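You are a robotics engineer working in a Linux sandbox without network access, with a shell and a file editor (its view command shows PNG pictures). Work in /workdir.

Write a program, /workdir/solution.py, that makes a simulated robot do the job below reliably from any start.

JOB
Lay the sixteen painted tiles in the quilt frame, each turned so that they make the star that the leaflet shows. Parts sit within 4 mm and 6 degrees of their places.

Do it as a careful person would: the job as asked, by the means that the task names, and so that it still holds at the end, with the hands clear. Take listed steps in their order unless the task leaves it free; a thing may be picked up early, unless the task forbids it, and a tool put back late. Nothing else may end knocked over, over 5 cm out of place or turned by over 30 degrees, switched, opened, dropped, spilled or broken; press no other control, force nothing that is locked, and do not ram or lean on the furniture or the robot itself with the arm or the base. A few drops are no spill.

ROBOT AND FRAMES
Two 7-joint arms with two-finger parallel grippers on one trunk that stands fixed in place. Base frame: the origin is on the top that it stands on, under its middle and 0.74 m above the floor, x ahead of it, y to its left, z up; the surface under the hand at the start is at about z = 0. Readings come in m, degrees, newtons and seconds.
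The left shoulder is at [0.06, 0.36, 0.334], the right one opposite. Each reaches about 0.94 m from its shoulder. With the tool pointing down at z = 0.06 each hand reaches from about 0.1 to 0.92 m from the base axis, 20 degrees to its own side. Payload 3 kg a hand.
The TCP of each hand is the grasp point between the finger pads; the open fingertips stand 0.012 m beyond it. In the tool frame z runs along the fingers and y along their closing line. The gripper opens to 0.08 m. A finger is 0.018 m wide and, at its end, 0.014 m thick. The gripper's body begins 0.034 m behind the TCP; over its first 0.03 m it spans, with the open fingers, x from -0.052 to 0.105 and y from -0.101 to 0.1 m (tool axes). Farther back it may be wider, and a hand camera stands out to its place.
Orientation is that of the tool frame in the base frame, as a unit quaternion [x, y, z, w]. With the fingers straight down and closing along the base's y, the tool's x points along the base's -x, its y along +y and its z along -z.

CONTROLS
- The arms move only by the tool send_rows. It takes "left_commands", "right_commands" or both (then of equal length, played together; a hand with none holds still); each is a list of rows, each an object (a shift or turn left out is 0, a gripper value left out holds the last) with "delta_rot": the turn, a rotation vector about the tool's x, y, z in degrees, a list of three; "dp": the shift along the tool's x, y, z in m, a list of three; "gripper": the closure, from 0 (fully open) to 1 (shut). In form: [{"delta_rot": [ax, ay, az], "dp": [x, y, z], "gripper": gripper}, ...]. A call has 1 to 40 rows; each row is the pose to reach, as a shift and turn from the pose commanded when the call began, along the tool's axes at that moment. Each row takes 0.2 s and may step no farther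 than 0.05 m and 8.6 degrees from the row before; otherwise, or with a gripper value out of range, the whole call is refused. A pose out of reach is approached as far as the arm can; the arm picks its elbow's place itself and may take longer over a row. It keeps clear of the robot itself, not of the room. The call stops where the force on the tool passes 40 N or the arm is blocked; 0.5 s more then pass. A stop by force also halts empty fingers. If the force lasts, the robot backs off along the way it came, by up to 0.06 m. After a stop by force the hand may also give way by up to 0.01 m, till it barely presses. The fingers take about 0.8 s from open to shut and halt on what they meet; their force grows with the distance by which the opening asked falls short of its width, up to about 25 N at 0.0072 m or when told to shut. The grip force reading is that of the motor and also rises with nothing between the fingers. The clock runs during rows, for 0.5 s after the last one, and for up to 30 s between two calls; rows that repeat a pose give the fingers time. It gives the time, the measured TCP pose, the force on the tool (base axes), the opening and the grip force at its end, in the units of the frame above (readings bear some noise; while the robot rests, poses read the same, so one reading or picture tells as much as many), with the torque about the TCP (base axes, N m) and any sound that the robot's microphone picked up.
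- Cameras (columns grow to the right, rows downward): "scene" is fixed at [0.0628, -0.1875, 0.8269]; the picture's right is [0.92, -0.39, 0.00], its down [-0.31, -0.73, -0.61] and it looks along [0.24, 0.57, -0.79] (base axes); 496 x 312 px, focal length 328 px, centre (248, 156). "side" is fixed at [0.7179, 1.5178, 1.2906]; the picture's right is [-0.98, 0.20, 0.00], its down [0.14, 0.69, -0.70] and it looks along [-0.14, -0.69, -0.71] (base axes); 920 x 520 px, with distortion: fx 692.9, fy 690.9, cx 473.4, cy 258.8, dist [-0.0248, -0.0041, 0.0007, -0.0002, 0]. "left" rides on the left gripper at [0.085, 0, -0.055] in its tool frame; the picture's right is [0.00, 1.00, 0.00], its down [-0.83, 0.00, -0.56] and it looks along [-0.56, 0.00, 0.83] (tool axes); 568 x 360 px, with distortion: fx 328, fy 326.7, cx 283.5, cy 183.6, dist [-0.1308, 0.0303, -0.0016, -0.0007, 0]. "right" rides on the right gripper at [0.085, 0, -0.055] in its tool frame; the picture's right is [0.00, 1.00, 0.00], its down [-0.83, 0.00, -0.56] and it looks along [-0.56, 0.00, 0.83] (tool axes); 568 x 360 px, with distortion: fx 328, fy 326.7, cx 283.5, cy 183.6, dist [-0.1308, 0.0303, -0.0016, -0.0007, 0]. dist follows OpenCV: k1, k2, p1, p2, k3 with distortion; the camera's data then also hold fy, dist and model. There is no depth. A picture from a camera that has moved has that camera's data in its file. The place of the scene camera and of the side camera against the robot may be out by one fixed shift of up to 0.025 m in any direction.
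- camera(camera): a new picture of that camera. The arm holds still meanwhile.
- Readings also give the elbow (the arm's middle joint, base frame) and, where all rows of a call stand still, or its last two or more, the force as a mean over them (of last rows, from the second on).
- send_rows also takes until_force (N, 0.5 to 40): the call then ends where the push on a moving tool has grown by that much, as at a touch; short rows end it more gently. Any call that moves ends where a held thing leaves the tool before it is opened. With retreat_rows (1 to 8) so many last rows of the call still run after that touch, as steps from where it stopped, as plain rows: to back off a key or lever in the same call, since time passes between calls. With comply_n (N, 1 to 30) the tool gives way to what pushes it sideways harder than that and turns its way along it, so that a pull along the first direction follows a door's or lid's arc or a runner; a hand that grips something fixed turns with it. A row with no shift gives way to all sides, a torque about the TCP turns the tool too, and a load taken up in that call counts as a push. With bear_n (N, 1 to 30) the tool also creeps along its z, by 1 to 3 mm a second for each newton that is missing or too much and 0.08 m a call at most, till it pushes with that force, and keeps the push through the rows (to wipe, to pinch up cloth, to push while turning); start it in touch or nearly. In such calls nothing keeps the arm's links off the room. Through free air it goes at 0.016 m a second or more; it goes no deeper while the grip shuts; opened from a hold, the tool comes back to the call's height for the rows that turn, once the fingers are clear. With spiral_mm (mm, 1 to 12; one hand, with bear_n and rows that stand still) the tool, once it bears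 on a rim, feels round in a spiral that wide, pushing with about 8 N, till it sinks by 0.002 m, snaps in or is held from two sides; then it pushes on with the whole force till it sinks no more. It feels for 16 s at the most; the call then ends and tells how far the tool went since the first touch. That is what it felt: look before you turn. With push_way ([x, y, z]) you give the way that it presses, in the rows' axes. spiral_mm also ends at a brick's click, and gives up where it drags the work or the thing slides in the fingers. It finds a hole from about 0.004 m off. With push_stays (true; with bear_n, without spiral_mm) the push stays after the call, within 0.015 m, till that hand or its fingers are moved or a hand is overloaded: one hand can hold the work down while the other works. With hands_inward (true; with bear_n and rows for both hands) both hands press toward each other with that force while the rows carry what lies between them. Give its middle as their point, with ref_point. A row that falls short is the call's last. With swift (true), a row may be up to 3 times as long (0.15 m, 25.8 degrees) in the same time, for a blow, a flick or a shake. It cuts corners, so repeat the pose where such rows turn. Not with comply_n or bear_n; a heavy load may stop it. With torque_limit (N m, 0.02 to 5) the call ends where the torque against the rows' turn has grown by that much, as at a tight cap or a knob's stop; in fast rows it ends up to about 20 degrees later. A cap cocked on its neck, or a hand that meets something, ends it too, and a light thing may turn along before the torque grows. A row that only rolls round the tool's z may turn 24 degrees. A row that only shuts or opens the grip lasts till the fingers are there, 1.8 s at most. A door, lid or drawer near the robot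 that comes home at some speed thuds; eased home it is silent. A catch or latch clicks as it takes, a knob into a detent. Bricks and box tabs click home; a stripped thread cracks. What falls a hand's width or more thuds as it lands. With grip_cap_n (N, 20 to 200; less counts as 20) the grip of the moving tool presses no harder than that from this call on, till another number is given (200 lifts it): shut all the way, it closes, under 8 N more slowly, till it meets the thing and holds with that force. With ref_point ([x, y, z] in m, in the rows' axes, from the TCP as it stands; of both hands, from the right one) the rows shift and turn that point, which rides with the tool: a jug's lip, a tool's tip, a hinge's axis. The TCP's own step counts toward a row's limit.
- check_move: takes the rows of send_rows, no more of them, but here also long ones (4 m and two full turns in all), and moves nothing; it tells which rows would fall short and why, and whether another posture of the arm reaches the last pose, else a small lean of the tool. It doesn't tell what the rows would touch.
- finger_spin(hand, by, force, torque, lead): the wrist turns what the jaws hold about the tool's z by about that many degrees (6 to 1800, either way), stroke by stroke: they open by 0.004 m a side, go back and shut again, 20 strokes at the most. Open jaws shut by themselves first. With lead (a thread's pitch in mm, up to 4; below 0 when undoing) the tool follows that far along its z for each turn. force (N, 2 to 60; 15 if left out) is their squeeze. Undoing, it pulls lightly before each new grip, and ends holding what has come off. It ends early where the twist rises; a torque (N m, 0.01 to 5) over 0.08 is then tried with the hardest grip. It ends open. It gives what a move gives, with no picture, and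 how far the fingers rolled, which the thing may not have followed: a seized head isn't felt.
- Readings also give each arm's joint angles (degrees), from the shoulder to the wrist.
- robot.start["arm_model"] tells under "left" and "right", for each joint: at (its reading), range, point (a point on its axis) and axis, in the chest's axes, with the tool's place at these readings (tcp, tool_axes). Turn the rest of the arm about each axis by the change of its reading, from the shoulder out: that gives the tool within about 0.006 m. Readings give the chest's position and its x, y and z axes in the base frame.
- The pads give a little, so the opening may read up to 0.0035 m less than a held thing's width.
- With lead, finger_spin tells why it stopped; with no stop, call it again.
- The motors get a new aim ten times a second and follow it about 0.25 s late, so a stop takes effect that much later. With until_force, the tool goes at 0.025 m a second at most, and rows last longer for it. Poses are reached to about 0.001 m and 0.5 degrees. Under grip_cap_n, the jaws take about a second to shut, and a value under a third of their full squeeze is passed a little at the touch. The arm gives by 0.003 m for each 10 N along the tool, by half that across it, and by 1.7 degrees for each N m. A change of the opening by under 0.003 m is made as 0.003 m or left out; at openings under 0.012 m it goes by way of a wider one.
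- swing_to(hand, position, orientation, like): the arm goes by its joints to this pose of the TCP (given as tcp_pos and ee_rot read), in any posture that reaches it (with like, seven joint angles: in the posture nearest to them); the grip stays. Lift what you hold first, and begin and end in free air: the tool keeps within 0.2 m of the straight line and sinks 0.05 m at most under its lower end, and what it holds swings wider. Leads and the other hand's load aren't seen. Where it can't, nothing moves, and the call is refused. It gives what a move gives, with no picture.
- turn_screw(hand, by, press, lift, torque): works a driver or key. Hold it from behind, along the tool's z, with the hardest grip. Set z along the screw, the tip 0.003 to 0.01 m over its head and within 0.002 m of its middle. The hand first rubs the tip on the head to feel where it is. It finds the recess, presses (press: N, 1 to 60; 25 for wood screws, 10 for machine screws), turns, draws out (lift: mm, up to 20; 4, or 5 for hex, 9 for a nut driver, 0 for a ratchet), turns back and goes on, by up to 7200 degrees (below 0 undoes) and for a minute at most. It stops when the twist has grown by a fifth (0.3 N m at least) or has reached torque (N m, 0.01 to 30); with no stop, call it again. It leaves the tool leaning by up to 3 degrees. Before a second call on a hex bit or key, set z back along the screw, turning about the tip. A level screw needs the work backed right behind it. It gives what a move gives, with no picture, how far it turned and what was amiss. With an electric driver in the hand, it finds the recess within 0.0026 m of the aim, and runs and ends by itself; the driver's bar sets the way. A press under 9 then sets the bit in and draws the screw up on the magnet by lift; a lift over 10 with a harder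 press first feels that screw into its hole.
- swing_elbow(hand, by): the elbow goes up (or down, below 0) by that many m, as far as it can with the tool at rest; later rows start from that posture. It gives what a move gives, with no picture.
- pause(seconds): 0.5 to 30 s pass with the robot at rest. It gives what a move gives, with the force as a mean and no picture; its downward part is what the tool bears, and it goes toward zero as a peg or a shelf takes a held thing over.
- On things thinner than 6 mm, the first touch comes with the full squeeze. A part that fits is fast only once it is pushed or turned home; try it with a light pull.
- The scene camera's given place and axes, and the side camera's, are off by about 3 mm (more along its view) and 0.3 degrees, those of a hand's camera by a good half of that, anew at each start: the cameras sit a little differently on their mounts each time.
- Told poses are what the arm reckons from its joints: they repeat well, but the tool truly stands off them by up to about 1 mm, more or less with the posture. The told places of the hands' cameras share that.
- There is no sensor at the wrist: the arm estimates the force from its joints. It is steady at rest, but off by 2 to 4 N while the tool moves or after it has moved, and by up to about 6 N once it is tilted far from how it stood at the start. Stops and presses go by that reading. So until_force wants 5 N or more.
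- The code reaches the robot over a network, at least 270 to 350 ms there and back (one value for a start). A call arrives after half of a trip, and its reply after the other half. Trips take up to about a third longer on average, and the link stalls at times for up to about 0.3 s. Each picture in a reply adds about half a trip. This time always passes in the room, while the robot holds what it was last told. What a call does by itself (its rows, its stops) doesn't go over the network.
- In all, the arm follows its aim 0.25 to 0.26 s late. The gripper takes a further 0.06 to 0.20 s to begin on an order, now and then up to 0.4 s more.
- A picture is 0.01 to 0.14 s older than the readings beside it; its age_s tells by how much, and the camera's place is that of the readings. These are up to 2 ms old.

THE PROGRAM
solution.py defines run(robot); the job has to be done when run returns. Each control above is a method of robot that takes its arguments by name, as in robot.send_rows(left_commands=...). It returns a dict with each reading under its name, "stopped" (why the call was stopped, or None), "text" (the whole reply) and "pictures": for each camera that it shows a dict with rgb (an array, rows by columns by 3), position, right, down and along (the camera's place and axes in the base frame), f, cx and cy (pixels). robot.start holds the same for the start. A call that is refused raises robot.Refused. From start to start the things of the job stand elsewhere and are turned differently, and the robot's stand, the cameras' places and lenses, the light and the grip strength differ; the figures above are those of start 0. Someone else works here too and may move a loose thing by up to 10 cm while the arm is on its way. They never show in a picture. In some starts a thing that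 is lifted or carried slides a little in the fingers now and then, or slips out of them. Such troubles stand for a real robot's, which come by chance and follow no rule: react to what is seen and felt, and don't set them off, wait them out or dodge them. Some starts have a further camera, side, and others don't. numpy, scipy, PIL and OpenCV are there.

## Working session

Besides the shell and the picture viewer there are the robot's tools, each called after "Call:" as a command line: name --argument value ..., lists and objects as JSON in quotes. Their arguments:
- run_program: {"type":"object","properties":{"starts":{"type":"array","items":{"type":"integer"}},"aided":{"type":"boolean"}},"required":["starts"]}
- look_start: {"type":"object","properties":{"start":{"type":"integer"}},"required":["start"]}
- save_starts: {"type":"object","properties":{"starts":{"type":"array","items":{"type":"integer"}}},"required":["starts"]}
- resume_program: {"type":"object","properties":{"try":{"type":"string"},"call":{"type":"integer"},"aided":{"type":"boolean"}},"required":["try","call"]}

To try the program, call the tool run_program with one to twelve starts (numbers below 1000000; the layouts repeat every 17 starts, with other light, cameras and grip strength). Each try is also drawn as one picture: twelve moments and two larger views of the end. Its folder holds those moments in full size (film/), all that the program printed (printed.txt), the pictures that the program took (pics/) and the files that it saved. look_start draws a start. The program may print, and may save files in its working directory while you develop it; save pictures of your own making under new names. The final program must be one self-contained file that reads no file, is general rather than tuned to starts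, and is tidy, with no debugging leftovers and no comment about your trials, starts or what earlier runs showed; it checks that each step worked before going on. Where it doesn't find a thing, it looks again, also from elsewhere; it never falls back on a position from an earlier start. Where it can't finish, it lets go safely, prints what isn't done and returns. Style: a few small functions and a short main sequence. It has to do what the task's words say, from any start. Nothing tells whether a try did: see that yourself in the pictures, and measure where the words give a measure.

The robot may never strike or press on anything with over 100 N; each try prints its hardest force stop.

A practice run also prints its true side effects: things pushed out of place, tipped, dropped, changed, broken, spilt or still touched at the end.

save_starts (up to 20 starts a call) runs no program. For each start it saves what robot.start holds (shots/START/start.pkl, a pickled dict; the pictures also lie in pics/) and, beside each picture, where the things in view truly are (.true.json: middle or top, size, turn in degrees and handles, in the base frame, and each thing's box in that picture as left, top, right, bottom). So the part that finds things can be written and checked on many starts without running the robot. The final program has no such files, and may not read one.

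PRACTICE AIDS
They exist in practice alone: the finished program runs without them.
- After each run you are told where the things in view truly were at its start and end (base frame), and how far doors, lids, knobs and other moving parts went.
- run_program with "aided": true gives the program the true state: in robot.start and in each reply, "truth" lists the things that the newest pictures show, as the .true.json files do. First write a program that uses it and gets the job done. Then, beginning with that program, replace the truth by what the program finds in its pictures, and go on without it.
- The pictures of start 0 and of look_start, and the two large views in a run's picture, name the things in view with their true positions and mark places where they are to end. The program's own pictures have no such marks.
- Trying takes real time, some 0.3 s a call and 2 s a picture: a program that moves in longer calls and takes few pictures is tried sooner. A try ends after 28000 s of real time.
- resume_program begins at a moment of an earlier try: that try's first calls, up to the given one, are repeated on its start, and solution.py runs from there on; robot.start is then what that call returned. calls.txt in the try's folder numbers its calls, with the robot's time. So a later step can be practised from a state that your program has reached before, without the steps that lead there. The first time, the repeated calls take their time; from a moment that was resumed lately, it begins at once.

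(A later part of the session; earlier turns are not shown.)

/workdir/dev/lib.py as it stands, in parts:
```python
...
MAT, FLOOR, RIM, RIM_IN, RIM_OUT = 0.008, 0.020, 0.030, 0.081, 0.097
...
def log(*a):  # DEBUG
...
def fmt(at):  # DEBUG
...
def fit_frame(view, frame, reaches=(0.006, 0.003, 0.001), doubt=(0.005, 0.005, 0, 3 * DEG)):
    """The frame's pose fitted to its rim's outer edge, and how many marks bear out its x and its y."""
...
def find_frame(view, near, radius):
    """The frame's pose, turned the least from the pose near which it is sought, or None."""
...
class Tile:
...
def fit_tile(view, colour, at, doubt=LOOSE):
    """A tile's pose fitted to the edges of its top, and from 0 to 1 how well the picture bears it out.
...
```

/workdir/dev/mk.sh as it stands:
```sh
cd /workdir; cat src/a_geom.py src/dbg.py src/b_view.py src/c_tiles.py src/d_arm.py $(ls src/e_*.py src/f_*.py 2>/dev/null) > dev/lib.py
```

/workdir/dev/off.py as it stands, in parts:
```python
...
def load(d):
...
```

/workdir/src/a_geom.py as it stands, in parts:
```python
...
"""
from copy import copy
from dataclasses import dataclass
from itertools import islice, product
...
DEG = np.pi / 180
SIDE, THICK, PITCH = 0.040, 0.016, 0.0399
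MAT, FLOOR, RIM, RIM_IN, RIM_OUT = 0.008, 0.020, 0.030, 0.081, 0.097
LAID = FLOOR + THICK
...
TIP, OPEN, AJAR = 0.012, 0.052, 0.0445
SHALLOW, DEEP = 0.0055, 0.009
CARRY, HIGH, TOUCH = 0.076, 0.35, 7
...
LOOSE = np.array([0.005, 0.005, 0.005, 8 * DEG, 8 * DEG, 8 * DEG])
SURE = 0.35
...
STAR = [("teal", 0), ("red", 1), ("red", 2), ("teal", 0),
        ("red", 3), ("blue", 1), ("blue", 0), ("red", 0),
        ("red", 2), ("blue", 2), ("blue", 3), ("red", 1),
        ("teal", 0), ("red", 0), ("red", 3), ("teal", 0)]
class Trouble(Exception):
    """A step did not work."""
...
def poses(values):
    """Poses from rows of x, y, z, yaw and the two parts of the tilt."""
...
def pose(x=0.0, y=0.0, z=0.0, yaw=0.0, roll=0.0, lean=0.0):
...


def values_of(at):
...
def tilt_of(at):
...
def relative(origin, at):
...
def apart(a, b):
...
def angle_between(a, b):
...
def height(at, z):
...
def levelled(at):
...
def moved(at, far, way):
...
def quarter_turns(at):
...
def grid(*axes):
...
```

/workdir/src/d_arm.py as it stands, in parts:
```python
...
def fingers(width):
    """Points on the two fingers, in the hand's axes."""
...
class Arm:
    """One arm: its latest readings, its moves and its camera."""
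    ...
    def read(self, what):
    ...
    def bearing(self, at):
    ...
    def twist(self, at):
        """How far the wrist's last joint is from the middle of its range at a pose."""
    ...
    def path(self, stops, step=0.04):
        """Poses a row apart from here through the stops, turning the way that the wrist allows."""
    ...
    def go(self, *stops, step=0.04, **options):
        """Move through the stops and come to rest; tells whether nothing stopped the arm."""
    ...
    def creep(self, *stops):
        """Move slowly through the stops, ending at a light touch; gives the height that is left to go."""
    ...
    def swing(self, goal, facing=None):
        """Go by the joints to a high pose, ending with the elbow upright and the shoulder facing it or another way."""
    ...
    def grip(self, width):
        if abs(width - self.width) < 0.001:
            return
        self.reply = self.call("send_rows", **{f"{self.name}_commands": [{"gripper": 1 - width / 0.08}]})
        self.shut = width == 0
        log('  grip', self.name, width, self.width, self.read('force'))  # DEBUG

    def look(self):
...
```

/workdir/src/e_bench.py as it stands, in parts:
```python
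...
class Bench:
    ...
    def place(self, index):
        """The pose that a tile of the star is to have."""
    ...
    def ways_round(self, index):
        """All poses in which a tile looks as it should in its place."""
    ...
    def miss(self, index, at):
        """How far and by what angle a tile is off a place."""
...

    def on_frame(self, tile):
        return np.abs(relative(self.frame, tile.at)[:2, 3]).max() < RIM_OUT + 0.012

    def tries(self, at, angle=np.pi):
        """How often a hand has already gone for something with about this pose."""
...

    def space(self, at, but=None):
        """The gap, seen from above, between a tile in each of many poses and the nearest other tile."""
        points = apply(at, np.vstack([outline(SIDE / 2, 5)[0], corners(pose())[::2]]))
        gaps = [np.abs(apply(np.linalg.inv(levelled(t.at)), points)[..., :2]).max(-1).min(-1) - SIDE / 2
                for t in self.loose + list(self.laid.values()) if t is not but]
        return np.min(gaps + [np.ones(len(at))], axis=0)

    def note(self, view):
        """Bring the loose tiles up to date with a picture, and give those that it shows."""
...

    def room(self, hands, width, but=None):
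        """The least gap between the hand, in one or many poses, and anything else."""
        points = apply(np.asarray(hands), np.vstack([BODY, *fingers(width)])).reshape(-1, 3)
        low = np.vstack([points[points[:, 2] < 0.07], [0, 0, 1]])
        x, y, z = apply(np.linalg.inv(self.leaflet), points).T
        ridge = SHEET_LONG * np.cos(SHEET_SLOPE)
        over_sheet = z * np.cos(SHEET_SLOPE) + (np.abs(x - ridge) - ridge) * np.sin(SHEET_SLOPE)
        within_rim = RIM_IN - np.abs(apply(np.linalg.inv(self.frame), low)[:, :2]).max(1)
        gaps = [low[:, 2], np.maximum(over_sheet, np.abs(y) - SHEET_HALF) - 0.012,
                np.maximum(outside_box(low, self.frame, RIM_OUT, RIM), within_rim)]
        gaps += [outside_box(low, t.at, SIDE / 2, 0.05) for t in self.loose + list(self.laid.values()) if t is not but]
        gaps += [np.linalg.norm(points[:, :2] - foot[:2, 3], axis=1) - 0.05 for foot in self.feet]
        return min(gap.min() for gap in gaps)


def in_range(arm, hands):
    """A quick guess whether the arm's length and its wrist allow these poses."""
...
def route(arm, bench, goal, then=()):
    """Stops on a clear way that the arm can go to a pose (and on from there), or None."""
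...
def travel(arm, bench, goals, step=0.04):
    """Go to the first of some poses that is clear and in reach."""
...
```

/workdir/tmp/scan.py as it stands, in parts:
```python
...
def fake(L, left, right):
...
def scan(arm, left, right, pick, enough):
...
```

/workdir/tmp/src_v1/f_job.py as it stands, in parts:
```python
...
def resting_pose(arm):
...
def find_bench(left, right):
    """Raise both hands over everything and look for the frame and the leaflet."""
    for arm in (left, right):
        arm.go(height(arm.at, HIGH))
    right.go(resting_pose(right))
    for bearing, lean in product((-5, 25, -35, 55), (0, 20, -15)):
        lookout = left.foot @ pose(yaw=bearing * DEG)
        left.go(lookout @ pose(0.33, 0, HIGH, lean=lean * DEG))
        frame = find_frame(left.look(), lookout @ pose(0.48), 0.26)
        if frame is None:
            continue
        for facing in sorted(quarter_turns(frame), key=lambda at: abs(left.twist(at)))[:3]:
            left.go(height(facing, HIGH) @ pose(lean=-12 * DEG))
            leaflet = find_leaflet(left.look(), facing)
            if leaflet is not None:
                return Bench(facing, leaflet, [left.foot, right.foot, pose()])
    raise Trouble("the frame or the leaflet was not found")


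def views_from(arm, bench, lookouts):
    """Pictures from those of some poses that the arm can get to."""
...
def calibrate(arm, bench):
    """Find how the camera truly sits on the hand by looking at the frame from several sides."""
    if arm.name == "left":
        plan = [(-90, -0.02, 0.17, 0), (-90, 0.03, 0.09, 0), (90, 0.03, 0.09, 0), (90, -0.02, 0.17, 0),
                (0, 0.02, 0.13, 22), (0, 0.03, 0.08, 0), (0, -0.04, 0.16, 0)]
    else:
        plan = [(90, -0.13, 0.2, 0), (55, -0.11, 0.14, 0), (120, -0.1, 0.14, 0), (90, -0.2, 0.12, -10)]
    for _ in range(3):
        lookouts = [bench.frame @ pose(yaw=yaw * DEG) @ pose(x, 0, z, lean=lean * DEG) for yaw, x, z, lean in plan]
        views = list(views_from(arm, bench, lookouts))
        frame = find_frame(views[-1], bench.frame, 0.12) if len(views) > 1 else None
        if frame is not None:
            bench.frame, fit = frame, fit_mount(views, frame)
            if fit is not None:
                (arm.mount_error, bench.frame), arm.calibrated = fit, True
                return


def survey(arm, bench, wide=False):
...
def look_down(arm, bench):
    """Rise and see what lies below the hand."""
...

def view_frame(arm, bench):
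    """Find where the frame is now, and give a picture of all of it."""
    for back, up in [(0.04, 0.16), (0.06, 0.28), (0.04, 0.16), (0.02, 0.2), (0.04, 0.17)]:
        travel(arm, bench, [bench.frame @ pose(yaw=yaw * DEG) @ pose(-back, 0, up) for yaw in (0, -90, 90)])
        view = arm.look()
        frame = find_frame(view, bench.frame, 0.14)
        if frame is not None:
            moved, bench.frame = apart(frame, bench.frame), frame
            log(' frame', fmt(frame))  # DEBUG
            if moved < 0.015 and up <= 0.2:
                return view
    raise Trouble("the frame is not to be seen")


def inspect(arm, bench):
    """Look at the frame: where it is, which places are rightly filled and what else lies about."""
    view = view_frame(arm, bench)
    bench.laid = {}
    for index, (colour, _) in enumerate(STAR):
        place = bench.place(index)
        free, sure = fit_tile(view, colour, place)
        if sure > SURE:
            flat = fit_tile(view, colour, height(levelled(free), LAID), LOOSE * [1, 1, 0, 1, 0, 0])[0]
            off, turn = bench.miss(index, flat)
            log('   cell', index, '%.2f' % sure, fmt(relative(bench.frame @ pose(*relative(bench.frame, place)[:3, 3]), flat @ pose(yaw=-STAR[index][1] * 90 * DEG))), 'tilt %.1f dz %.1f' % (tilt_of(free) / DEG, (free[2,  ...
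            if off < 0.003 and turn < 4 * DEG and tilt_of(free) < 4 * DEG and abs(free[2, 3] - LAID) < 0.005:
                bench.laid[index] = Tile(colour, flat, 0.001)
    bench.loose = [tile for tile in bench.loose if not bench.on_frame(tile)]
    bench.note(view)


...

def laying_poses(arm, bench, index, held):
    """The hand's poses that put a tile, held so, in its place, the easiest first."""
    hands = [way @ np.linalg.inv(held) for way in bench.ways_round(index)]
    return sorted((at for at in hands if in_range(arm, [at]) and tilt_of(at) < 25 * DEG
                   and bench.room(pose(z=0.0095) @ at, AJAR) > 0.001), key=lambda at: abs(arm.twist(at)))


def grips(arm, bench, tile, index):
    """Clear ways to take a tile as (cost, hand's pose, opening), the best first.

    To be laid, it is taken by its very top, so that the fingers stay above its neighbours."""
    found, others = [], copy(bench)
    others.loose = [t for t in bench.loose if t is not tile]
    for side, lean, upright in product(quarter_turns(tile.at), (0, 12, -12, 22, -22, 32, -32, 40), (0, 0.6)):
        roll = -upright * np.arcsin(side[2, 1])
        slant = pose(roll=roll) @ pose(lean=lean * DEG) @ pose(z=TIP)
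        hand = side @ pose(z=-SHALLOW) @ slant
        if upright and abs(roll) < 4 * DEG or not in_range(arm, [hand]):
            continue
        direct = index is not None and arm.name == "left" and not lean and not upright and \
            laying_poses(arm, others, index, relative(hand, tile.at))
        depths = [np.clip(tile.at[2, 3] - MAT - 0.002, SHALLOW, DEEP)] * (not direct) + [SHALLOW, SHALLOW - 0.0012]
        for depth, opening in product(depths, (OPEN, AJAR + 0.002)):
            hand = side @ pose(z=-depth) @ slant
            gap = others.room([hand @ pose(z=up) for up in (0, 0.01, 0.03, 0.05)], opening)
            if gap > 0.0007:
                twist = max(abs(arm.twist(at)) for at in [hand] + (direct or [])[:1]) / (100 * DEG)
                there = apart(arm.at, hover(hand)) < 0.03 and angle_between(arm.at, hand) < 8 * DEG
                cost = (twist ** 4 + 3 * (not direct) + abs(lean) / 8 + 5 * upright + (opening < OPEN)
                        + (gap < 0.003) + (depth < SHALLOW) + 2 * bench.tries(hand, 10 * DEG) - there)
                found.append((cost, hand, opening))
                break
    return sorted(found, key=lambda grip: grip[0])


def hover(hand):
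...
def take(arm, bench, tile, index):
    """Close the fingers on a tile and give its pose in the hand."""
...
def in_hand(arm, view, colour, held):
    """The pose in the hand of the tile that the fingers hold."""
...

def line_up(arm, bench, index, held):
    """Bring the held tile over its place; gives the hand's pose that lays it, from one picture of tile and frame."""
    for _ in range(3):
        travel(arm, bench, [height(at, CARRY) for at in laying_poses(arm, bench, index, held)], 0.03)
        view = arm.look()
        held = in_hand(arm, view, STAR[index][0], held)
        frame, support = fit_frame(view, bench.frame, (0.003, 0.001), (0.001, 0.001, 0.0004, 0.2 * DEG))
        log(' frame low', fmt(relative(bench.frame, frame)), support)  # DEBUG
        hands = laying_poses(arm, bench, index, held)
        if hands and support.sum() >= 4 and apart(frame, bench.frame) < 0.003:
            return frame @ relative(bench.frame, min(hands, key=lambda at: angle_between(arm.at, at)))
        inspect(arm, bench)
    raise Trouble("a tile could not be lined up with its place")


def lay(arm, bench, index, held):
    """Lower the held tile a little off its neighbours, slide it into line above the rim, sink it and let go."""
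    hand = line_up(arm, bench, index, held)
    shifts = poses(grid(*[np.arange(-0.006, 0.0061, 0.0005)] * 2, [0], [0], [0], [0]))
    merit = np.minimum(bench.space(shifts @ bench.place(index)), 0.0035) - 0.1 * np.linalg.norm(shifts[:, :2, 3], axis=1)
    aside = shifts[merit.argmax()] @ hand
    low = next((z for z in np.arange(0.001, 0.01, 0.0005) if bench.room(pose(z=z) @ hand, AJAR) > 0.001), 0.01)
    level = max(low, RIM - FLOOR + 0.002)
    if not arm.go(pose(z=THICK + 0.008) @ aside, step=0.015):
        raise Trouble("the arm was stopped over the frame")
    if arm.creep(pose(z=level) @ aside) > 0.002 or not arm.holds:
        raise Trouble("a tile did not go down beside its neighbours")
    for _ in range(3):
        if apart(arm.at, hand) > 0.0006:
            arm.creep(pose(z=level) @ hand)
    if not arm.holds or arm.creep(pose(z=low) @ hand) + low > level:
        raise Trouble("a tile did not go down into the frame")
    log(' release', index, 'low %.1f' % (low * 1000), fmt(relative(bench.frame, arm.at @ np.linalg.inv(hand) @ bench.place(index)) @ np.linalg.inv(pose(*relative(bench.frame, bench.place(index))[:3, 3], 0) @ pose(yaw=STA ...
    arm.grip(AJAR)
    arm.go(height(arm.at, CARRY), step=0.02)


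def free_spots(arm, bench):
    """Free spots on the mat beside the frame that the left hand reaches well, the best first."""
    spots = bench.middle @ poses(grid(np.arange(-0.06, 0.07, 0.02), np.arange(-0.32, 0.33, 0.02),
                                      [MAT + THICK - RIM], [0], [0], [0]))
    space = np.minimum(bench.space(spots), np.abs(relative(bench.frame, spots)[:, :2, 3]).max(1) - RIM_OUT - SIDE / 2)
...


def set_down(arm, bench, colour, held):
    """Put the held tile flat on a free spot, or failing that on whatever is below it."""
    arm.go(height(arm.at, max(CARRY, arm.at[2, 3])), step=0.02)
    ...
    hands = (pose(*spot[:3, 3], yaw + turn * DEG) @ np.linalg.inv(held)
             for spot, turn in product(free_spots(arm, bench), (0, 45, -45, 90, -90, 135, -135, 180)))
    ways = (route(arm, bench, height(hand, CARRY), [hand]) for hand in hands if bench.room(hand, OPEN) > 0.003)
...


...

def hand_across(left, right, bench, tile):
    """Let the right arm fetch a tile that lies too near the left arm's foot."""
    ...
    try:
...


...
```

```bash
cd /workdir && sed -n 1095,1125p solution.py; grep -v "^  go\|look\|fall short" runs/010*/log.txt | cut -c1-330 | tail -22; for d in runs/009_start0 runs/009_start2 runs/009_start3; do echo $d; grep "^T r" $d/log.txt | awk '{printf "L%s(%s):%s/%s ",$3,$4,$7,$8}'; echo; done
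```

```text
        if in_range(arm, [hand]) and b.room(pose(z=.002) @ hand, 0) > 0:
            n += 1
            if why(arm, [hover(hand), pose(z=.015) @ hand, hand]) == 'OK': res.append((yaw, lean))
    log('D', arm.name, L, near, n, res)

def run(robot):
    left, right = Arm(robot, "left"), Arm(robot, "right")
    for arm in (left, right): arm.go(height(arm.at, HIGH))
    right.go(resting_pose(right)); b = fake(11, left, right)
    left.swing(left.foot @ pose(.40, 0, HIGH, -45 * DEG)); left.grip(0)
    for L, near in ((7, (.18, .42)), (11, (.16, .27))): drags(left, left, right, L, near)
    left.grip(OPEN)
    scan(left, left, right, lambda r: r < .165, 2)
    left.go(height(b.frame, .12) @ pose(.03, .08))
    def cells(arm, via=()):
        return ['%d:%s' % (values_of(h)[3] / DEG, why(arm, list(via) + [height(h, CARRY), height(h, .046), height(h, CARRY)])) for h in quarter_turns(b.place(15))]
    for a in (-135, -90, -45, 0, 45): log('VIA', a, cells(left, [pose(*b.place(15)[:2, 3], CARRY, a * DEG) @ pose(.15, yaw=(-45 - a) * DEG)]))
    for by in (-.01, -.02, -.03, .1, -.03):
        left.reply = robot.swing_elbow(hand='left', by=by); log('ELBOW', by, left.read('joint angles'), left.read('elbow'), left.reply['clock'], cells(left))
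    left.go(height(left.at, HIGH))
    park = left.foot @ pose(yaw=60 * DEG) @ pose(.55, 0, HIGH)
    for k, az in enumerate((15, -40)):
        left.swing(park, left.foot @ pose(yaw=az * DEG) @ pose(1))
        if not k: right.swing(pose(.30, .08, HIGH, 90 * DEG))
        right.grip(0); drags(right, left, right, 7, (.18, .42)); right.grip(OPEN)
        log('RC', cells(right))
        scan(right, left, right, lambda r: r < .22, 2)
T r 6 0.24,0.27 r0.20 t0 2 4 135/0:OK 45/0:body -135/0:body 135/12:OK
T r 7 0.18,0.42 r0.13 t0 0 1 -119/0:oth
T r 7 0.18,0.27 r0.15 t0 2 3 126/0:body 126/-12:OK 126/-22:OK
T r 8 0.19,0.28 r0.16 t0 2 3 139/0:body 139/-12:OK 139/-22:OK
T r 9 0.15,0.21 r0.18 t14 2 2 126/-12:OK 126/-22:OK
T r 9 0.27,0.32 r0.21 t15 2 4 113/0:oth* 113/-12:OK 112/12:oth -157/0:OK
T r 9 0.22,0.27 r0.18 t19 2 2 122/-12:OK 122/-22:OK
T r 10 0.20,0.23 r0.19 t0 2 2 100/0:OK -170/0:OK
T r 10 0.26,0.39 r0.21 t0 2 2 121/0:OK 30/0:OK
T r 10 0.12,0.18 r0.20 t15 2 2 153/-12:OK 65/-12:OK
T r 11 0.24,0.43 r0.19 t0 0 5 132/0:oth 42/0:oth -138/0:oth 42/-12:body -138/12:oth
T r 11 0.13,0.20 r0.17 t0 2 4 123/0:OK -147/0:body 33/0:body 123/-12:OK
T r 11 0.16,0.27 r0.14 t0 1 6 106/0:body 107/-12:body 106/-22:OK 16/22:body 16/32:body 16/40:body
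T r 12 0.26,0.40 r0.20 t0 2 2 140/0:OK 51/0:OK
T r 12 0.17,0.22 r0.18 t19 2 2 131/-12:OK 131/-22:OK
T r 13 0.25,0.31 r0.19 t11 2 3 152/0:OK 62/0:body 151/-12:OK
T r 13 0.15,0.21 r0.17 t10 2 3 103/0:oth 104/-12:OK 105/-22:OK
T r 14 0.20,0.26 r0.18 t16 2 2 141/-12:OK 141/-22:OK
T r 14 0.11,0.18 r0.19 t13 2 2 129/-12:OK 129/-22:OK
T r 15 0.14,0.20 r0.18 t10 2 3 163/-12:body* 75/-12:OK 162/-22:OK
T r 16 0.04,0.16 r0.20 t0 2 2 121/0:OK -148/0:OK
T r 16 0.20,0.20 r0.21 t0 2 2 80/0:OK 170/0:OK
runs/009_start0
L0(0.11,0.21):2/2 L0(0.18,0.16):2/2 L0(0.28,0.38):1/10 L1(0.21,0.22):2/3 L1(0.25,0.39):0/9 L1(0.13,0.17):2/2 L2(0.22,0.27):2/3 L2(0.24,0.38):0/9 L3(0.18,0.24):2/3 L3(0.06,0.19):1/1 L4(0.09,0.17):2/3 L4(0.16,0.22):2/2 L5(0.11,0.16):2/2 L5(0.22,0.25):2/4 L5(0.28,0.39):1/16 L6(0.27,0.33):2/12 L6(0.10,0.15):2/2 L6(0.24,0.27):2/4 L7(0.24,0.54):0/0 L7(0.28,0.23):2/2 L7(0.18,0.42):0/0 L7(0.21,0.19):2/2 L7(0.18,0.27):2/3 L8(0.19,0.28):2/3 L8(0.18,0.17):2/2 L9(0.23,0.17):2/2 L9(0.15,0.21):2/2 L9(0.27,0.32):1/16 L9(0.22,0.27):2/2 L10(0.20,0.23):2/2 L10(0.26,0.39):0/6 L10(0.12,0.18):2/2 L11(0.24,0.43):0/3 L11(0.13,0.20):2/2 L11(0.16,0.27):0/2 L12(0.26,0.40):1/10 L12(0.17,0.22):2/3 L13(0.25,0.31):2/3 L13(0.11,0.14):2/2 L13(0.15,0.21):2/2 L14(0.20,0.26):1/2 L14(0.29,0.38):0/8 L14(0.11,0.18):2/2 L15(0.28,0.34):2/11 L15(0.14,0.20):2/3 L16(0.32,0.34):2/2 L16(0.04,0.16):2/2 L16(0.20,0.20):2/2 
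runs/009_start2
L0(0.11,0.21):2/4 L0(0.18,0.16):2/2 L0(0.28,0.38):2/7 L1(0.21,0.22):2/3 L1(0.25,0.39):0/9 L1(0.13,0.17):2/2 L2(0.22,0.27):2/3 L2(0.24,0.38):0/9 L3(0.18,0.24):2/3 L3(0.06,0.19):1/1 L4(0.09,0.17):2/3 L4(0.16,0.22):2/3 L5(0.11,0.16):2/6 L5(0.22,0.25):2/4 L5(0.28,0.39):2/8 L6(0.27,0.33):2/12 L6(0.10,0.15):2/3 L6(0.24,0.27):2/4 L7(0.24,0.54):0/0 L7(0.28,0.23):2/2 L7(0.18,0.42):0/0 L7(0.21,0.19):2/2 L7(0.18,0.27):2/3 L8(0.19,0.28):2/3 L8(0.18,0.17):2/2 L9(0.23,0.17):2/2 L9(0.15,0.21):2/3 L9(0.27,0.32):2/5 L9(0.22,0.27):2/2 L10(0.20,0.23):2/2 L10(0.26,0.39):0/6 L10(0.12,0.18):2/3 L11(0.24,0.43):0/3 L11(0.13,0.20):2/3 L11(0.16,0.27):1/2 L12(0.26,0.40):1/10 L12(0.17,0.22):2/3 L13(0.25,0.31):2/15 L13(0.11,0.14):2/2 L13(0.15,0.21):2/2 L14(0.20,0.26):1/2 L14(0.29,0.38):1/8 L14(0.11,0.18):2/2 L15(0.28,0.34):2/7 L15(0.14,0.20):2/3 L16(0.32,0.34):2/2 L16(0.04,0.16):2/2 L16(0.20,0.20):2/2 
runs/009_start3
L0(0.11,0.21):2/2 L0(0.18,0.16):2/2 L0(0.28,0.38):2/2 L1(0.21,0.22):2/3 L1(0.25,0.39):1/9 L1(0.13,0.17):2/2 L2(0.22,0.27):2/2 L2(0.24,0.38):2/7 L3(0.18,0.24):2/2 L3(0.06,0.19):1/1 L4(0.09,0.17):2/2 L4(0.16,0.22):2/2 L5(0.11,0.16):2/2 L5(0.22,0.25):2/4 L5(0.28,0.39):2/2 L6(0.27,0.33):2/4 L6(0.10,0.15):2/2 L6(0.24,0.27):2/4 L7(0.24,0.54):0/0 L7(0.28,0.23):2/2 L7(0.18,0.42):0/0 L7(0.21,0.19):2/2 L7(0.18,0.27):2/3 L8(0.19,0.28):2/3 L8(0.18,0.17):2/2 L9(0.23,0.17):2/2 L9(0.15,0.21):2/2 L9(0.27,0.32):2/5 L9(0.22,0.27):2/2 L10(0.20,0.23):2/2 L10(0.26,0.39):2/3 L10(0.12,0.18):2/2 L11(0.24,0.43):0/3 L11(0.13,0.20):2/2 L11(0.16,0.27):1/2 L12(0.26,0.40):2/8 L12(0.17,0.22):2/2 L13(0.25,0.31):2/3 L13(0.11,0.14):2/2 L13(0.15,0.21):2/2 L14(0.20,0.26):2/2 L14(0.29,0.38):2/2 L14(0.11,0.18):2/2 L15(0.28,0.34):2/5 L15(0.14,0.20):2/3 L16(0.32,0.34):2/2 L16(0.04,0.16):2/2 L16(0.20,0.20):2/2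 
```

```bash
cd /workdir && grep "^RC\|^D \|^T l\|^VIA\|^ELBOW" runs/010*/log.txt | cut -c1-260; grep -A3 "PLACE 14" runs/007_start7/log.txt | head -3 | cut -c1-200
```

```text
D left 7 (0.18, 0.42) 7 []
D left 11 (0.16, 0.27) 7 []
T l 0 0.11,0.21 r0.16 t0 1 2 -78/22:j24* -78/32:OK
T l 7 0.18,0.42 r0.13 t0 0 4 -29/32:body 60/32:body -29/40:body 60/40:body*
T l 7 0.18,0.27 r0.15 t0 0 5 -53/22:j24* 36/32:body -53/32:body* 36/40:body 126/-22:j47*
T l 8 0.19,0.28 r0.16 t0 1 4 -41/22:body* -41/32:OK 139/-22:j47* 48/40:body
T l 11 0.16,0.27 r0.14 t0 0 3 16/32:body -73/32:body 16/40:body
VIA -135 ['-45:j4*', '44:j4*', '135:j4*', '-135:j4*']
VIA -90 ['-45:j4*', '44:j4*', '135:j47*', '-135:j4*']
VIA -45 ['-45:j4*', '44:j4*', '135:j47*', '-135:j4*']
VIA 0 ['-45:j4*', '44:j4*', '135:j47*', '-135:j4*']
VIA 45 ['-45:j4*', '44:j4*', '135:j47*', '-135:j4*']
ELBOW -0.01 [-76.9, 8.9, 81.1, 156.6, -22.3, 24.6, -19.9] [0.153, 0.4008, 0.6439] 36.2 ['-45:j4*', '44:j4*', '135:j47*', '-135:j4*']
ELBOW -0.02 [-83.9, 20.5, 84.4, 154.6, -43.2, 30.6, -5.5] [0.154, 0.4689, 0.627] 39.0 ['-45:j4*', '44:j4*', '135:j47*', '-135:j4*']
ELBOW -0.03 [-85.3, 31.6, 84.4, 152.8, -56.6, 38.6, 3.5] [0.156, 0.525, 0.5989] 41.7 ['-45:j4*', '44:j4*', '135:j47*', '-135:j4*']
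ELBOW 0.1 [-82.6, 11.0, 85.9, 156.3, -26.3, 25.2, -17.3] [0.15, 0.4152, 0.643] 44.6 ['-45:j4*', '44:j4*', '135:j47*', '-135:j4*']
ELBOW -0.03 [-84.6, 25.8, 84.3, 153.7, -50.3, 34.2, -0.7] [0.1551, 0.497, 0.615] 47.6 ['-45:j4*', '44:j4*', '135:j47*', '-135:j4*']
D right 7 (0.18, 0.42) 8 []
RC ['-45:OK', '44:OK', '135:OK', '-135:OK']
D right 7 (0.18, 0.42) 8 []
RC ['-45:OK', '44:OK', '135:OK', '-135:OK']
PLACE 14 red (174.0 422.9 14.2 | -29.5 -0.3 1.4) r 0.130
ACROSS
  go left (158.4 727.0 350.0 | 75.0 0.0 0.0) err [-1.2 -0.6 -0.4] [-0.2, 0.1, -1.6] [-125.2, -43.2, 43.1, 144.7, 29.5, 72.3, -25.6] 0.0447 806.3  
```

```bash
cd /workdir && cat > tmp/ed.py <<'E'
def sub(f,a,b):
    s=open(f).read(); assert s.count(a)==1,(f,a,s.count(a)); open(f,'w').write(s.replace(a,b))
def fn(f,name,text,indent=''):
    """replace a top-level function (or method with indent) by text"""
    import re
    s=open(f).read(); a=s.index('\n'+indent+'def '+name+'(')+1
    m=re.search(r'\n\n+(?='+(' {0,4}' if indent else '')+r'\S)',s[a:]); b=a+m.start() if m else len(s.rstrip('\n'))
    t=text.strip('\n')
    open(f,'w').write(s[:a]+t+s[b:] if t else s[:a]+s[b:].lstrip('\n'))
E
python3 - <<'E'
import sys; sys.path.insert(0,'tmp')
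from ed import *
f='src/f_job.py'
fn(f,'resting_pose','''
def station(arm, bearing, out, yaw=0, z=HIGH):
    """A pose at a bearing (degrees) and distance from the arm's foot."""
    return arm.foot @ pose(yaw=bearing * DEG) @ pose(out, 0, z, yaw * DEG)


def ready_pose(arm):
    return station(arm, -5, 0.38, -40) if arm.name == "left" else station(arm, 61, 0.5, 29)


def unwind(arm, bench):
    """Raise the hand over everything and give the arm its upright posture."""
    if arm.at[2, 3] < HIGH - 0.02:
        travel(arm, bench, [ready_pose(arm)] + [height(moved(arm.at, far, arm.bearing(arm.at)), HIGH)
                                                for far in (0, 0.1, -0.1, 0.2)])
    arm.swing(ready_pose(arm))


def take_turn(arm, other, bench):
    """Get one arm out of the way and the other ready for work."""
    if not other.parked:
        unwind(other, bench)
        if other.name == "left":
            other.swing(station(other, 60, 0.55), facing=-40 * DEG)
        else:
            other.swing(station(other, 20, 0.38))
        other.parked = True
    if arm.parked or abs(arm.read("joint angles")[2]) > 70:
        arm.parked = False
        unwind(arm, bench)
    if not arm.calibrated:
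        calibrate(arm, bench)
''')
sub(f,"    right.go(resting_pose(right))\n","    right.parked = right.go(station(right, 20, 0.38))\n")
sub(f,'''        lookout = left.foot @ pose(yaw=bearing * DEG)
        left.go(lookout @ pose(0.33, 0, HIGH, lean=lean * DEG))
        frame = find_frame(left.look(), lookout @ pose(0.48), 0.26)
''','''        left.go(station(left, bearing, 0.33) @ pose(lean=lean * DEG))
        frame = find_frame(left.look(), station(left, bearing, 0.48), 0.26)
''')
sub(f,'''                (arm.mount_error, bench.frame), arm.calibrated = fit, True
                return
''','''                (arm.mount_error, bench.frame), arm.calibrated = fit, True
                return
    raise Trouble(f"the {arm.name} camera's views of the frame do not agree")
''')
fn(f,'survey','''
def survey(arm, bench, lower=0.0):
    """Look all round the frame until sixteen tiles are known."""
    lookouts = [bench.middle @ pose(0, 0, 0.25 - lower, yaw * DEG) for yaw in (-140, -90, 75, 105)]
    lookouts += [station(arm, *spot, 0.3 - lower) for spot in [(50, 0.4, -150), (10, 0.42, -180), (-40, 0.4, -130),
                 (-55, 0.42, 0), (-10, 0.4, -30), (10, 0.55, 0), (35, 0.5, 0), (65, 0.35, 0)]]
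    arm.grip(0.08)
    for view in views_from(arm, bench, lookouts):
        bench.note(view)
        known = [t.colour for t in bench.loose + list(bench.laid.values()) if t.doubt < 0.02]
        if sorted(known) == sorted(colour for colour, _ in STAR):
            break
    for t in bench.loose: log('   ', t.colour, fmt(t.at), round(t.doubt, 4))  # DEBUG
''')
fn(f,'view_frame','''
def view_frame(arm, bench):
    """Find where the frame is now, and give a picture of it from above."""
    arm.grip(0.08)
    near, far = pose(0.02, 0, 0.14, lean=22 * DEG), pose(-0.04, 0, 0.28, lean=10 * DEG)
    for lookout in (near, far, near, far, near):
        sides = [bench.frame @ pose(yaw=yaw * DEG) for yaw in ((0, -90, 90) if arm.name == "left" else (90, 135))]
        travel(arm, bench, [side @ at for at in (lookout, pose(-0.06, 0, lookout[2, 3])) for side in sides])
        view = arm.look()
        frame = find_frame(view, bench.frame, 0.14)
        if frame is not None:
            shift, bench.frame = apart(frame, bench.frame), frame
            log(' frame', fmt(frame))  # DEBUG
            if shift < 0.015 and lookout is near:
                return view
    raise Trouble("the frame is not to be seen")
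''')
fn(f,'inspect','''
def inspect(arm, bench):
    """Look at the frame: where it is, which places are rightly filled and what else lies about."""
    view = view_frame(arm, bench)
    bench.laid = {}
    for index in bench.pressed:
        at, sure = fit_tile(view, STAR[index][0], bench.place(index), LOOSE * [1, 1, 0, 1, 0, 0])
        off, turn = bench.miss(index, at)
        log('   cell', index, '%.2f' % sure, fmt(relative(bench.frame @ pose(*relative(bench.frame, bench.place(index))[:3, 3]), at @ pose(yaw=-STAR[index][1] * 90 * DEG))))  # DEBUG
        if sure > SURE and off < 0.004 and turn < 5 * DEG:
            bench.laid[index] = Tile(STAR[index][0], at, 0.001)
    bench.loose = [tile for tile in bench.loose if not bench.on_frame(tile)]
    bench.note(view)
''')
fn(f,'laying_poses','''
def laying_poses(arm, bench, index, held):
    """The hand's poses that put a tile, held so, in its place, the easiest first."""
    hands = [way @ np.linalg.inv(held) for way in bench.ways_round(index)]
    hands = [at for at in hands if all(angle_between(at, barred) > 30 * DEG for barred in arm.barred)]
    return sorted((at for at in hands if in_range(arm, [at]) and tilt_of(at) < 8 * DEG
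                   and bench.room(pose(z=0.0095) @ at, AJAR) > 0.001), key=lambda at: abs(arm.twist(at)))
''')
sub(f,'''        direct = index is not None and arm.name == "left" and not lean and not upright and \\
            laying_poses(arm, others, index, relative(hand, tile.at))
        depths = [np.clip(tile.at[2, 3] - MAT - 0.002, SHALLOW, DEEP)] * (not direct) + [SHALLOW, SHALLOW - 0.0012]
        for depth, opening in product(depths, (OPEN, AJAR + 0.002)):
''','''        direct = index is not None and not lean and not upright and laying_poses(arm, others, index, relative(hand, tile.at))
        deep = np.clip(tile.at[2, 3] - MAT - 0.003 - 0.009 * np.sin(tilt_of(hand)), SHALLOW, DEEP)
        for depth, opening in product([deep] * (not direct) + [SHALLOW, SHALLOW - 0.0012], (OPEN, AJAR + 0.002)):
''')
fn(f,'line_up','''
def line_up(arm, bench, index, held):
    """Bring the held tile over its place; gives the hand's pose that lays it, from one picture of tile and frame."""
    travel(arm, bench, [height(at, CARRY) for at in laying_poses(arm, bench, index, held)], 0.03)
    view = arm.look()
    hands = laying_poses(arm, bench, index, in_hand(arm, view, STAR[index][0], held))
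    frame, support = fit_frame(view, bench.frame, (0.003, 0.001), (0.0005, 0.0005, 0.0006, 0.15 * DEG))
    log(' frame low', fmt(relative(bench.frame, frame)), support)  # DEBUG
    if not hands or support.sum() < 3 or apart(frame, bench.frame) > 0.003:
        raise Trouble("a tile could not be lined up with its place")
    return frame @ relative(bench.frame, min(hands, key=lambda at: angle_between(arm.at, at)))


def press(arm, bench, index):
    """Press the tile below the hand home with the shut fingers, and note whether it lies flat in the frame."""
    arm.grip(0)
    if arm.creep(height(levelled(arm.at), LAID + TIP)) < 0.002:
        bench.pressed.add(index)
''')
sub(f,'''    arm.grip(AJAR)
    arm.go(height(arm.at, CARRY), step=0.02)
''','''    arm.grip(AJAR)
    arm.go(pose(z=0.016) @ arm.at)
    press(arm, bench, index)
    arm.go(height(arm.at, CARRY))
''')
fn(f,'free_spots','''
def free_spots(arm, bench, layer):
    """Free spots on the mat beside the frame that the laying arm reaches well, the best first."""
    spots = bench.middle @ poses(grid(np.arange(-0.06, 0.07, 0.02), np.arange(-0.32, 0.33, 0.02),
                                      [MAT + THICK - RIM], [0], [0], [0]))
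    space = np.minimum(bench.space(spots), bench.beside_frame(spots))
    merits = [min(gap, 0.045) - 0.05 * apart(spot, arm.at) for spot, gap in zip(spots, space)]
    return [spots[k] for k in np.argsort(merits)[::-1] if space[k] > 0.015 and 0.31 < apart(spots[k], layer.foot) < 0.68]
''')
sub(f,"def set_down(arm, bench, colour, held):","def set_down(arm, bench, colour, held, layer):")
sub(f,"product(free_spots(arm, bench), (0, 45, -45,","product(free_spots(arm, bench, layer), (45, -45, 0,")
fn(f,'bring','''
def bring(arm, bench, tile, index, layer):
    """Take a tile to its place; where it is the wrong tile, arm or grip for that, take it to a better spot."""
    if arm is not layer or tile.colour != STAR[index][0]:
        index = None
    held = take(arm, bench, tile, index)
    try:
        if not arm.go(pose(z=0.005) @ arm.at @ pose(z=0.008), height(arm.at, max(CARRY, arm.at[2, 3] + 0.025)), step=0.02):
            raise Trouble("a tile did not come up")
        if index is not None and tilt_of(held) < 4 * DEG and laying_poses(arm, bench, index, held):
            lay(arm, bench, index, held)
    finally:
        if arm.holds:
            set_down(arm, bench, tile.colour, held, layer)
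''')
fn(f,'hand_across','''
def settle(arm, bench, tile, index):
    """Rub a tile that lies nearly right into its place with the shut fingers."""
    log('SETTLE', index, tile.colour, fmt(relative(bench.place(index), tile.at)))  # DEBUG
    bench.tried.append(tile.at)
    arm.grip(0)
    travel(arm, bench, sorted(quarter_turns(levelled(tile.at) @ pose(z=TIP + 0.02)), key=lambda at: abs(arm.twist(at))))
    press(arm, bench, index)
    lies = levelled(tile.at if index in bench.pressed else tile.at @ pose(z=-THICK))
    goal = min(bench.ways_round(index), key=lambda at: angle_between(at, lies))
    end = height(goal @ relative(lies, arm.at), arm.at[2, 3])
    spiral = [moved(end, radius, k * 45 * DEG) for k, radius in enumerate(np.linspace(0.004, 0, 17))]
    arm.go(arm.at, arm.at, arm.at, end, *spiral, step=0.004, bear_n=TOUCH)
    arm.go(pose(z=0.004) @ arm.at)
    press(arm, bench, index)
    arm.go(height(arm.at, CARRY))


def pulls(arm, bench, tile):
    """Clear ways to draw a tile to more room, as the hand's poses at their start and end, the best first."""
    others, ends = bench.without(tile), []
    for far, way in product((0.04, 0.07, 0.1, 0.13), values_of(bench.middle)[3] + np.arange(8) * 45 * DEG):
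        track = np.array([moved(tile.at, part, way) for part in np.linspace(0, far, 9)])
        space = np.minimum(others.space(track), bench.beside_frame(track))
        out = [min(0.3, *(apart(at, foot) for foot in bench.feet)) for at in track]
        start, end = np.abs(relative(bench.middle, track)[[0, -1], 0, 3])
        stays_level = abs(end - start) < 0.005 or max(start, end) < 0.11
        if stays_level and space.min() > min(0.003, space[0] - 0.001) and min(out) > out[0] - 0.002:
            ends.append((min(space[-1], 0.03) + out[-1] - 0.1 * far, far, way))
    for (_, far, way), lean, turn in product(sorted(ends)[:-5:-1], (0, 25, 40, 50), (0, 20, -20, -90)):
        hand = pose(*tile.at[:3, 3], arm.bearing(tile.at) + turn * DEG) @ pose(0.01, lean=lean * DEG) @ pose(-0.009, 0, TIP)
        track = [moved(hand, part, way) for part in np.linspace(0, far, 9)]
        if in_range(arm, track) and others.room(track, 0) > 0.003:
            yield hand, track[-1]


def pull_out(arm, bench, tile):
    """Set the shut fingers on a tile that no hand can grip and draw it to where there is more room."""
    log('PULL', tile.colour, fmt(tile.at))  # DEBUG
    arm.grip(0.08)
    for _ in range(2):
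        ways = ((route(arm, bench, hover(start), [start, end]), start, end) for start, end in pulls(arm, bench, tile))
        way, start, end = next((found for found in ways if found[0]), (None,) * 3)
        if not way or not arm.go(*way) or tile not in bench.note(arm.look()):
            raise Trouble(f"a {tile.colour} tile could not be drawn out")
    arm.grip(0)
    arm.go(pose(z=0.012) @ start)
    arm.creep(pose(z=-0.002) @ start)
    arm.go(arm.at, arm.at, arm.at, height(end, arm.at[2, 3]), step=0.005, bear_n=TOUCH,
           push_way=(arm.at[2, :3] * [1, -1, 1]).tolist())
    arm.go(pose(z=0.012) @ arm.at, hover(arm.at))
    bench.loose.remove(tile)
    look_down(arm, bench)
''')
fn(f,'slide','')
fn(f,'fill','''
def choose_tile(arm, bench, index):
    """The uppermost tile that is out of place on the frame, else the easiest one of the place's colour, or None."""
    def effort(tile):
        return (2 * bench.tries(tile.at) + 5 * apart(tile.at, bench.frame) + 50 * tile.doubt
                + 40 * max(0, 0.3 - apart(tile.at, arm.foot)) + min([g[0] for g in grips(arm, bench, tile, index)] + [12]))
    astray = max(filter(bench.on_frame, bench.loose), key=lambda tile: tile.at[2, 3], default=None)
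    return astray or min((t for t in bench.loose if t.colour == STAR[index][0]), key=effort, default=None)


def fill(left, right, bench, index):
    """Do the next thing towards filling a place."""
    bench.pressed.discard(index)
    left.barred = [hand for hand in quarter_turns(bench.place(index) @ pose(z=TIP))
                   if not route(left, bench, height(hand, CARRY), [hand])]
    layer, helper = (left, right) if len(left.barred) < 3 else (right, left)
    tile = choose_tile(layer, bench, index)
    if tile is None:
        bench.tried.append(left.foot)
        log('SURVEY')  # DEBUG
        return survey(left, bench, 0.04 * (bench.tries(left.foot) % 3))
    off, turn = bench.miss(index, tile.at)
    if tile.colour == STAR[index][0] and off < 0.012 and turn < 20 * DEG and bench.tries(tile.at) % 4 < 3:
        return settle(left if len(left.barred) < 4 else ready(right, left, bench), bench, tile, index)
    log('PLACE', index, tile.colour, fmt(tile.at), 'r %.3f' % apart(tile.at, left.foot), layer.name, len(left.barred))  # DEBUG
    for arm, other in ((layer, helper), (helper, layer)):
        if grips(arm, bench, tile, None):
            if arm is right: log('RIGHT')  # DEBUG
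            take_turn(arm, other, bench)
            with suppress(OutOfReach):
                return bring(arm, bench, tile, index, layer)
    bench.tried.append(tile.at)
    take_turn(left, right, bench)
    pull_out(left, bench, tile)
''')
sub(f,'''        return settle(left if len(left.barred) < 4 else ready(right, left, bench), bench, tile, index)
''','''        take_turn(layer, helper, bench)
        return settle(layer, bench, tile, index)
''')
fn(f,'run','''
def lay_star(left, right, bench):
    """Fill the places in the leaflet's order, looking at the frame after each step, while that gets anywhere."""
    most = idle = 0
    while idle < 14:
        idle += 1
        try:
            take_turn(left, right, bench)
            inspect(left, bench)
            if len(bench.laid) == len(STAR):
                return
            if len(bench.laid) > most:
                most, idle = len(bench.laid), 0
            fill(left, right, bench, min(set(range(len(STAR))) - set(bench.laid)))
        except Trouble as trouble:
            print(f"Looking again, as {trouble}.")
            log('TROUBLE', trouble)  # DEBUG
            with suppress(Trouble):
                look_down(right if left.parked else left, bench)
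    raise Trouble(f"places {[k + 1 for k in range(len(STAR)) if k not in bench.laid]} of the star are not filled")


def run(robot):
    left, right = Arm(robot, "left"), Arm(robot, "right")
    try:
        bench = find_bench(left, right)
        calibrate(left, bench)
        survey(left, bench)
        lay_star(left, right, bench)
        print("The star is laid.")
    except Trouble as trouble:
        print(f"Not done: {trouble}.")
    for arm in (left, right):
        with suppress(Trouble):
            arm.go(height(arm.at, HIGH))
''')
sub('src/a_geom.py',"from copy import copy\n","from contextlib import suppress\nfrom copy import copy\n")
sub(f,'''    found, others = [], copy(bench)
    others.loose = [t for t in bench.loose if t is not tile]
''','''    found, others = [], bench.without(tile)
''')
g='src/e_bench.py'
sub(g,'''    def on_frame(self, tile):
        return np.abs(relative(self.frame, tile.at)[:2, 3]).max() < RIM_OUT + 0.012
''','''    def without(self, tile):
        rest = copy(self)
        rest.loose = [other for other in self.loose if other is not tile]
        return rest

    def beside_frame(self, at):
        """The gap between the frame and a tile in one or many poses."""
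        return np.abs(relative(self.frame, at)[..., :2, 3]).max(-1) - RIM_OUT - SIDE / 2

    def on_frame(self, tile):
        return self.beside_frame(tile.at) < -0.008
''')
sub(g,"def space(self, at, but=None):","def space(self, at):")
sub(g,'''                for t in self.loose + list(self.laid.values()) if t is not but]''','''                for t in self.loose + list(self.laid.values())]''')
sub(g,"def room(self, hands, width, but=None):","def room(self, hands, width):")
sub(g,"list(self.laid.values()) if t is not but]","list(self.laid.values())]")
sub('src/d_arm.py',"        if abs(width - self.width) < 0.001:\n","        if abs(width - self.width) < 0.001 or self.shut and not width:\n")
E
sh dev/mk.sh; cp dev/lib.py solution.py; python3 -m pyflakes solution.py 2>&1 | head; python3 -c "import solution"; sed -n '/^def lay(/,/^def free_spots/p' solution.py | grep -v DEBUG
```

```text
python3.13: No module named pyflakes
def lay(arm, bench, index, held):
    """Lower the held tile a little off its neighbours, slide it into line above the rim, sink it and let go."""
    hand = line_up(arm, bench, index, held)
    shifts = poses(grid(*[np.arange(-0.006, 0.0061, 0.0005)] * 2, [0], [0], [0], [0]))
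    merit = np.minimum(bench.space(shifts @ bench.place(index)), 0.0035) - 0.1 * np.linalg.norm(shifts[:, :2, 3], axis=1)
    aside = shifts[merit.argmax()] @ hand
    low = next((z for z in np.arange(0.001, 0.01, 0.0005) if bench.room(pose(z=z) @ hand, AJAR) > 0.001), 0.01)
    level = max(low, RIM - FLOOR + 0.002)
    if not arm.go(pose(z=THICK + 0.008) @ aside, step=0.015):
        raise Trouble("the arm was stopped over the frame")
    if arm.creep(pose(z=level) @ aside) > 0.002 or not arm.holds:
        raise Trouble("a tile did not go down beside its neighbours")
    for _ in range(3):
        if apart(arm.at, hand) > 0.0006:
            arm.creep(pose(z=level) @ hand)
    if not arm.holds or arm.creep(pose(z=low) @ hand) + low > level:
        raise Trouble("a tile did not go down into the frame")
    arm.grip(AJAR)
    arm.go(pose(z=0.016) @ arm.at)
    press(arm, bench, index)
    arm.go(height(arm.at, CARRY))


def free_spots(arm, bench, layer):
```

```bash
cd /workdir && python3 - <<'E'
import sys; sys.path.insert(0,'tmp')
from ed import *
g='src/e_bench.py'; f='src/f_job.py'
sub(g,'''    def beside_frame(self, at):
        """The gap between the frame and a tile in one or many poses."""
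        return np.abs(relative(self.frame, at)[..., :2, 3]).max(-1) - RIM_OUT - SIDE / 2

    def on_frame(self, tile):
        return self.beside_frame(tile.at) < -0.008
''','''    def beyond_rim(self, at):
        """How far one or many poses are outside the middle line of the frame's rim."""
        return np.abs(relative(self.frame, at)[..., :2, 3]).max(-1) - (RIM_IN + RIM_OUT) / 2

    def on_frame(self, tile):
        return self.beyond_rim(tile.at) < SIDE / 2
''')
sub(f,"bench.beside_frame(spots))","bench.beyond_rim(spots) - 0.028)")
sub(f,"bench.beside_frame(track))","np.abs(bench.beyond_rim(track)) - 0.028)")
sub(f,"product((0.04, 0.07, 0.1, 0.13),","product((0.02, 0.04, 0.07, 0.1, 0.13),")
E
sh dev/mk.sh; cp dev/lib.py solution.py; cat > tmp/u.py <<'E'
import sys; sys.path.insert(0,'dev')
from off import *
exec(open('tmp/scan.py').read())
class R: start=pickle.load(open('shots/7/start.pkl','rb'))
l,r=Arm(R,'left'),Arm(R,'right'); b=fake(7,l,r); t=b.loose[8]; b.loose.pop(1)
t0=time.time()
for a,e in pulls(l,b,t): print(fmt(a),fmt(e))
print(time.time()-t0); print(fmt(choose_tile(l,b,1).at),time.time()-t0)
print(fmt(ready_pose(l)),fmt(ready_pose(r)),len(free_spots(l,b,l)),len(free_spots(l,b,r)))
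E
python3 tmp/u.py
```

```text
(186.7 423.5 31.0 | 8.2 -5.7 39.6) (215.0 451.8 31.0 | 8.2 -5.7 39.6)
0.1793501377105713Traceback (most recent call last):
  File "/workdir/tmp/u.py", line 8, in <module>
    print(time.time()-t0); print(fmt(choose_tile(l,b,1).at),time.time()-t0)
                                     ^^^^^^^^^^^^^^^^^^^^^
AttributeError: 'NoneType' object has no attribute 'at'
```

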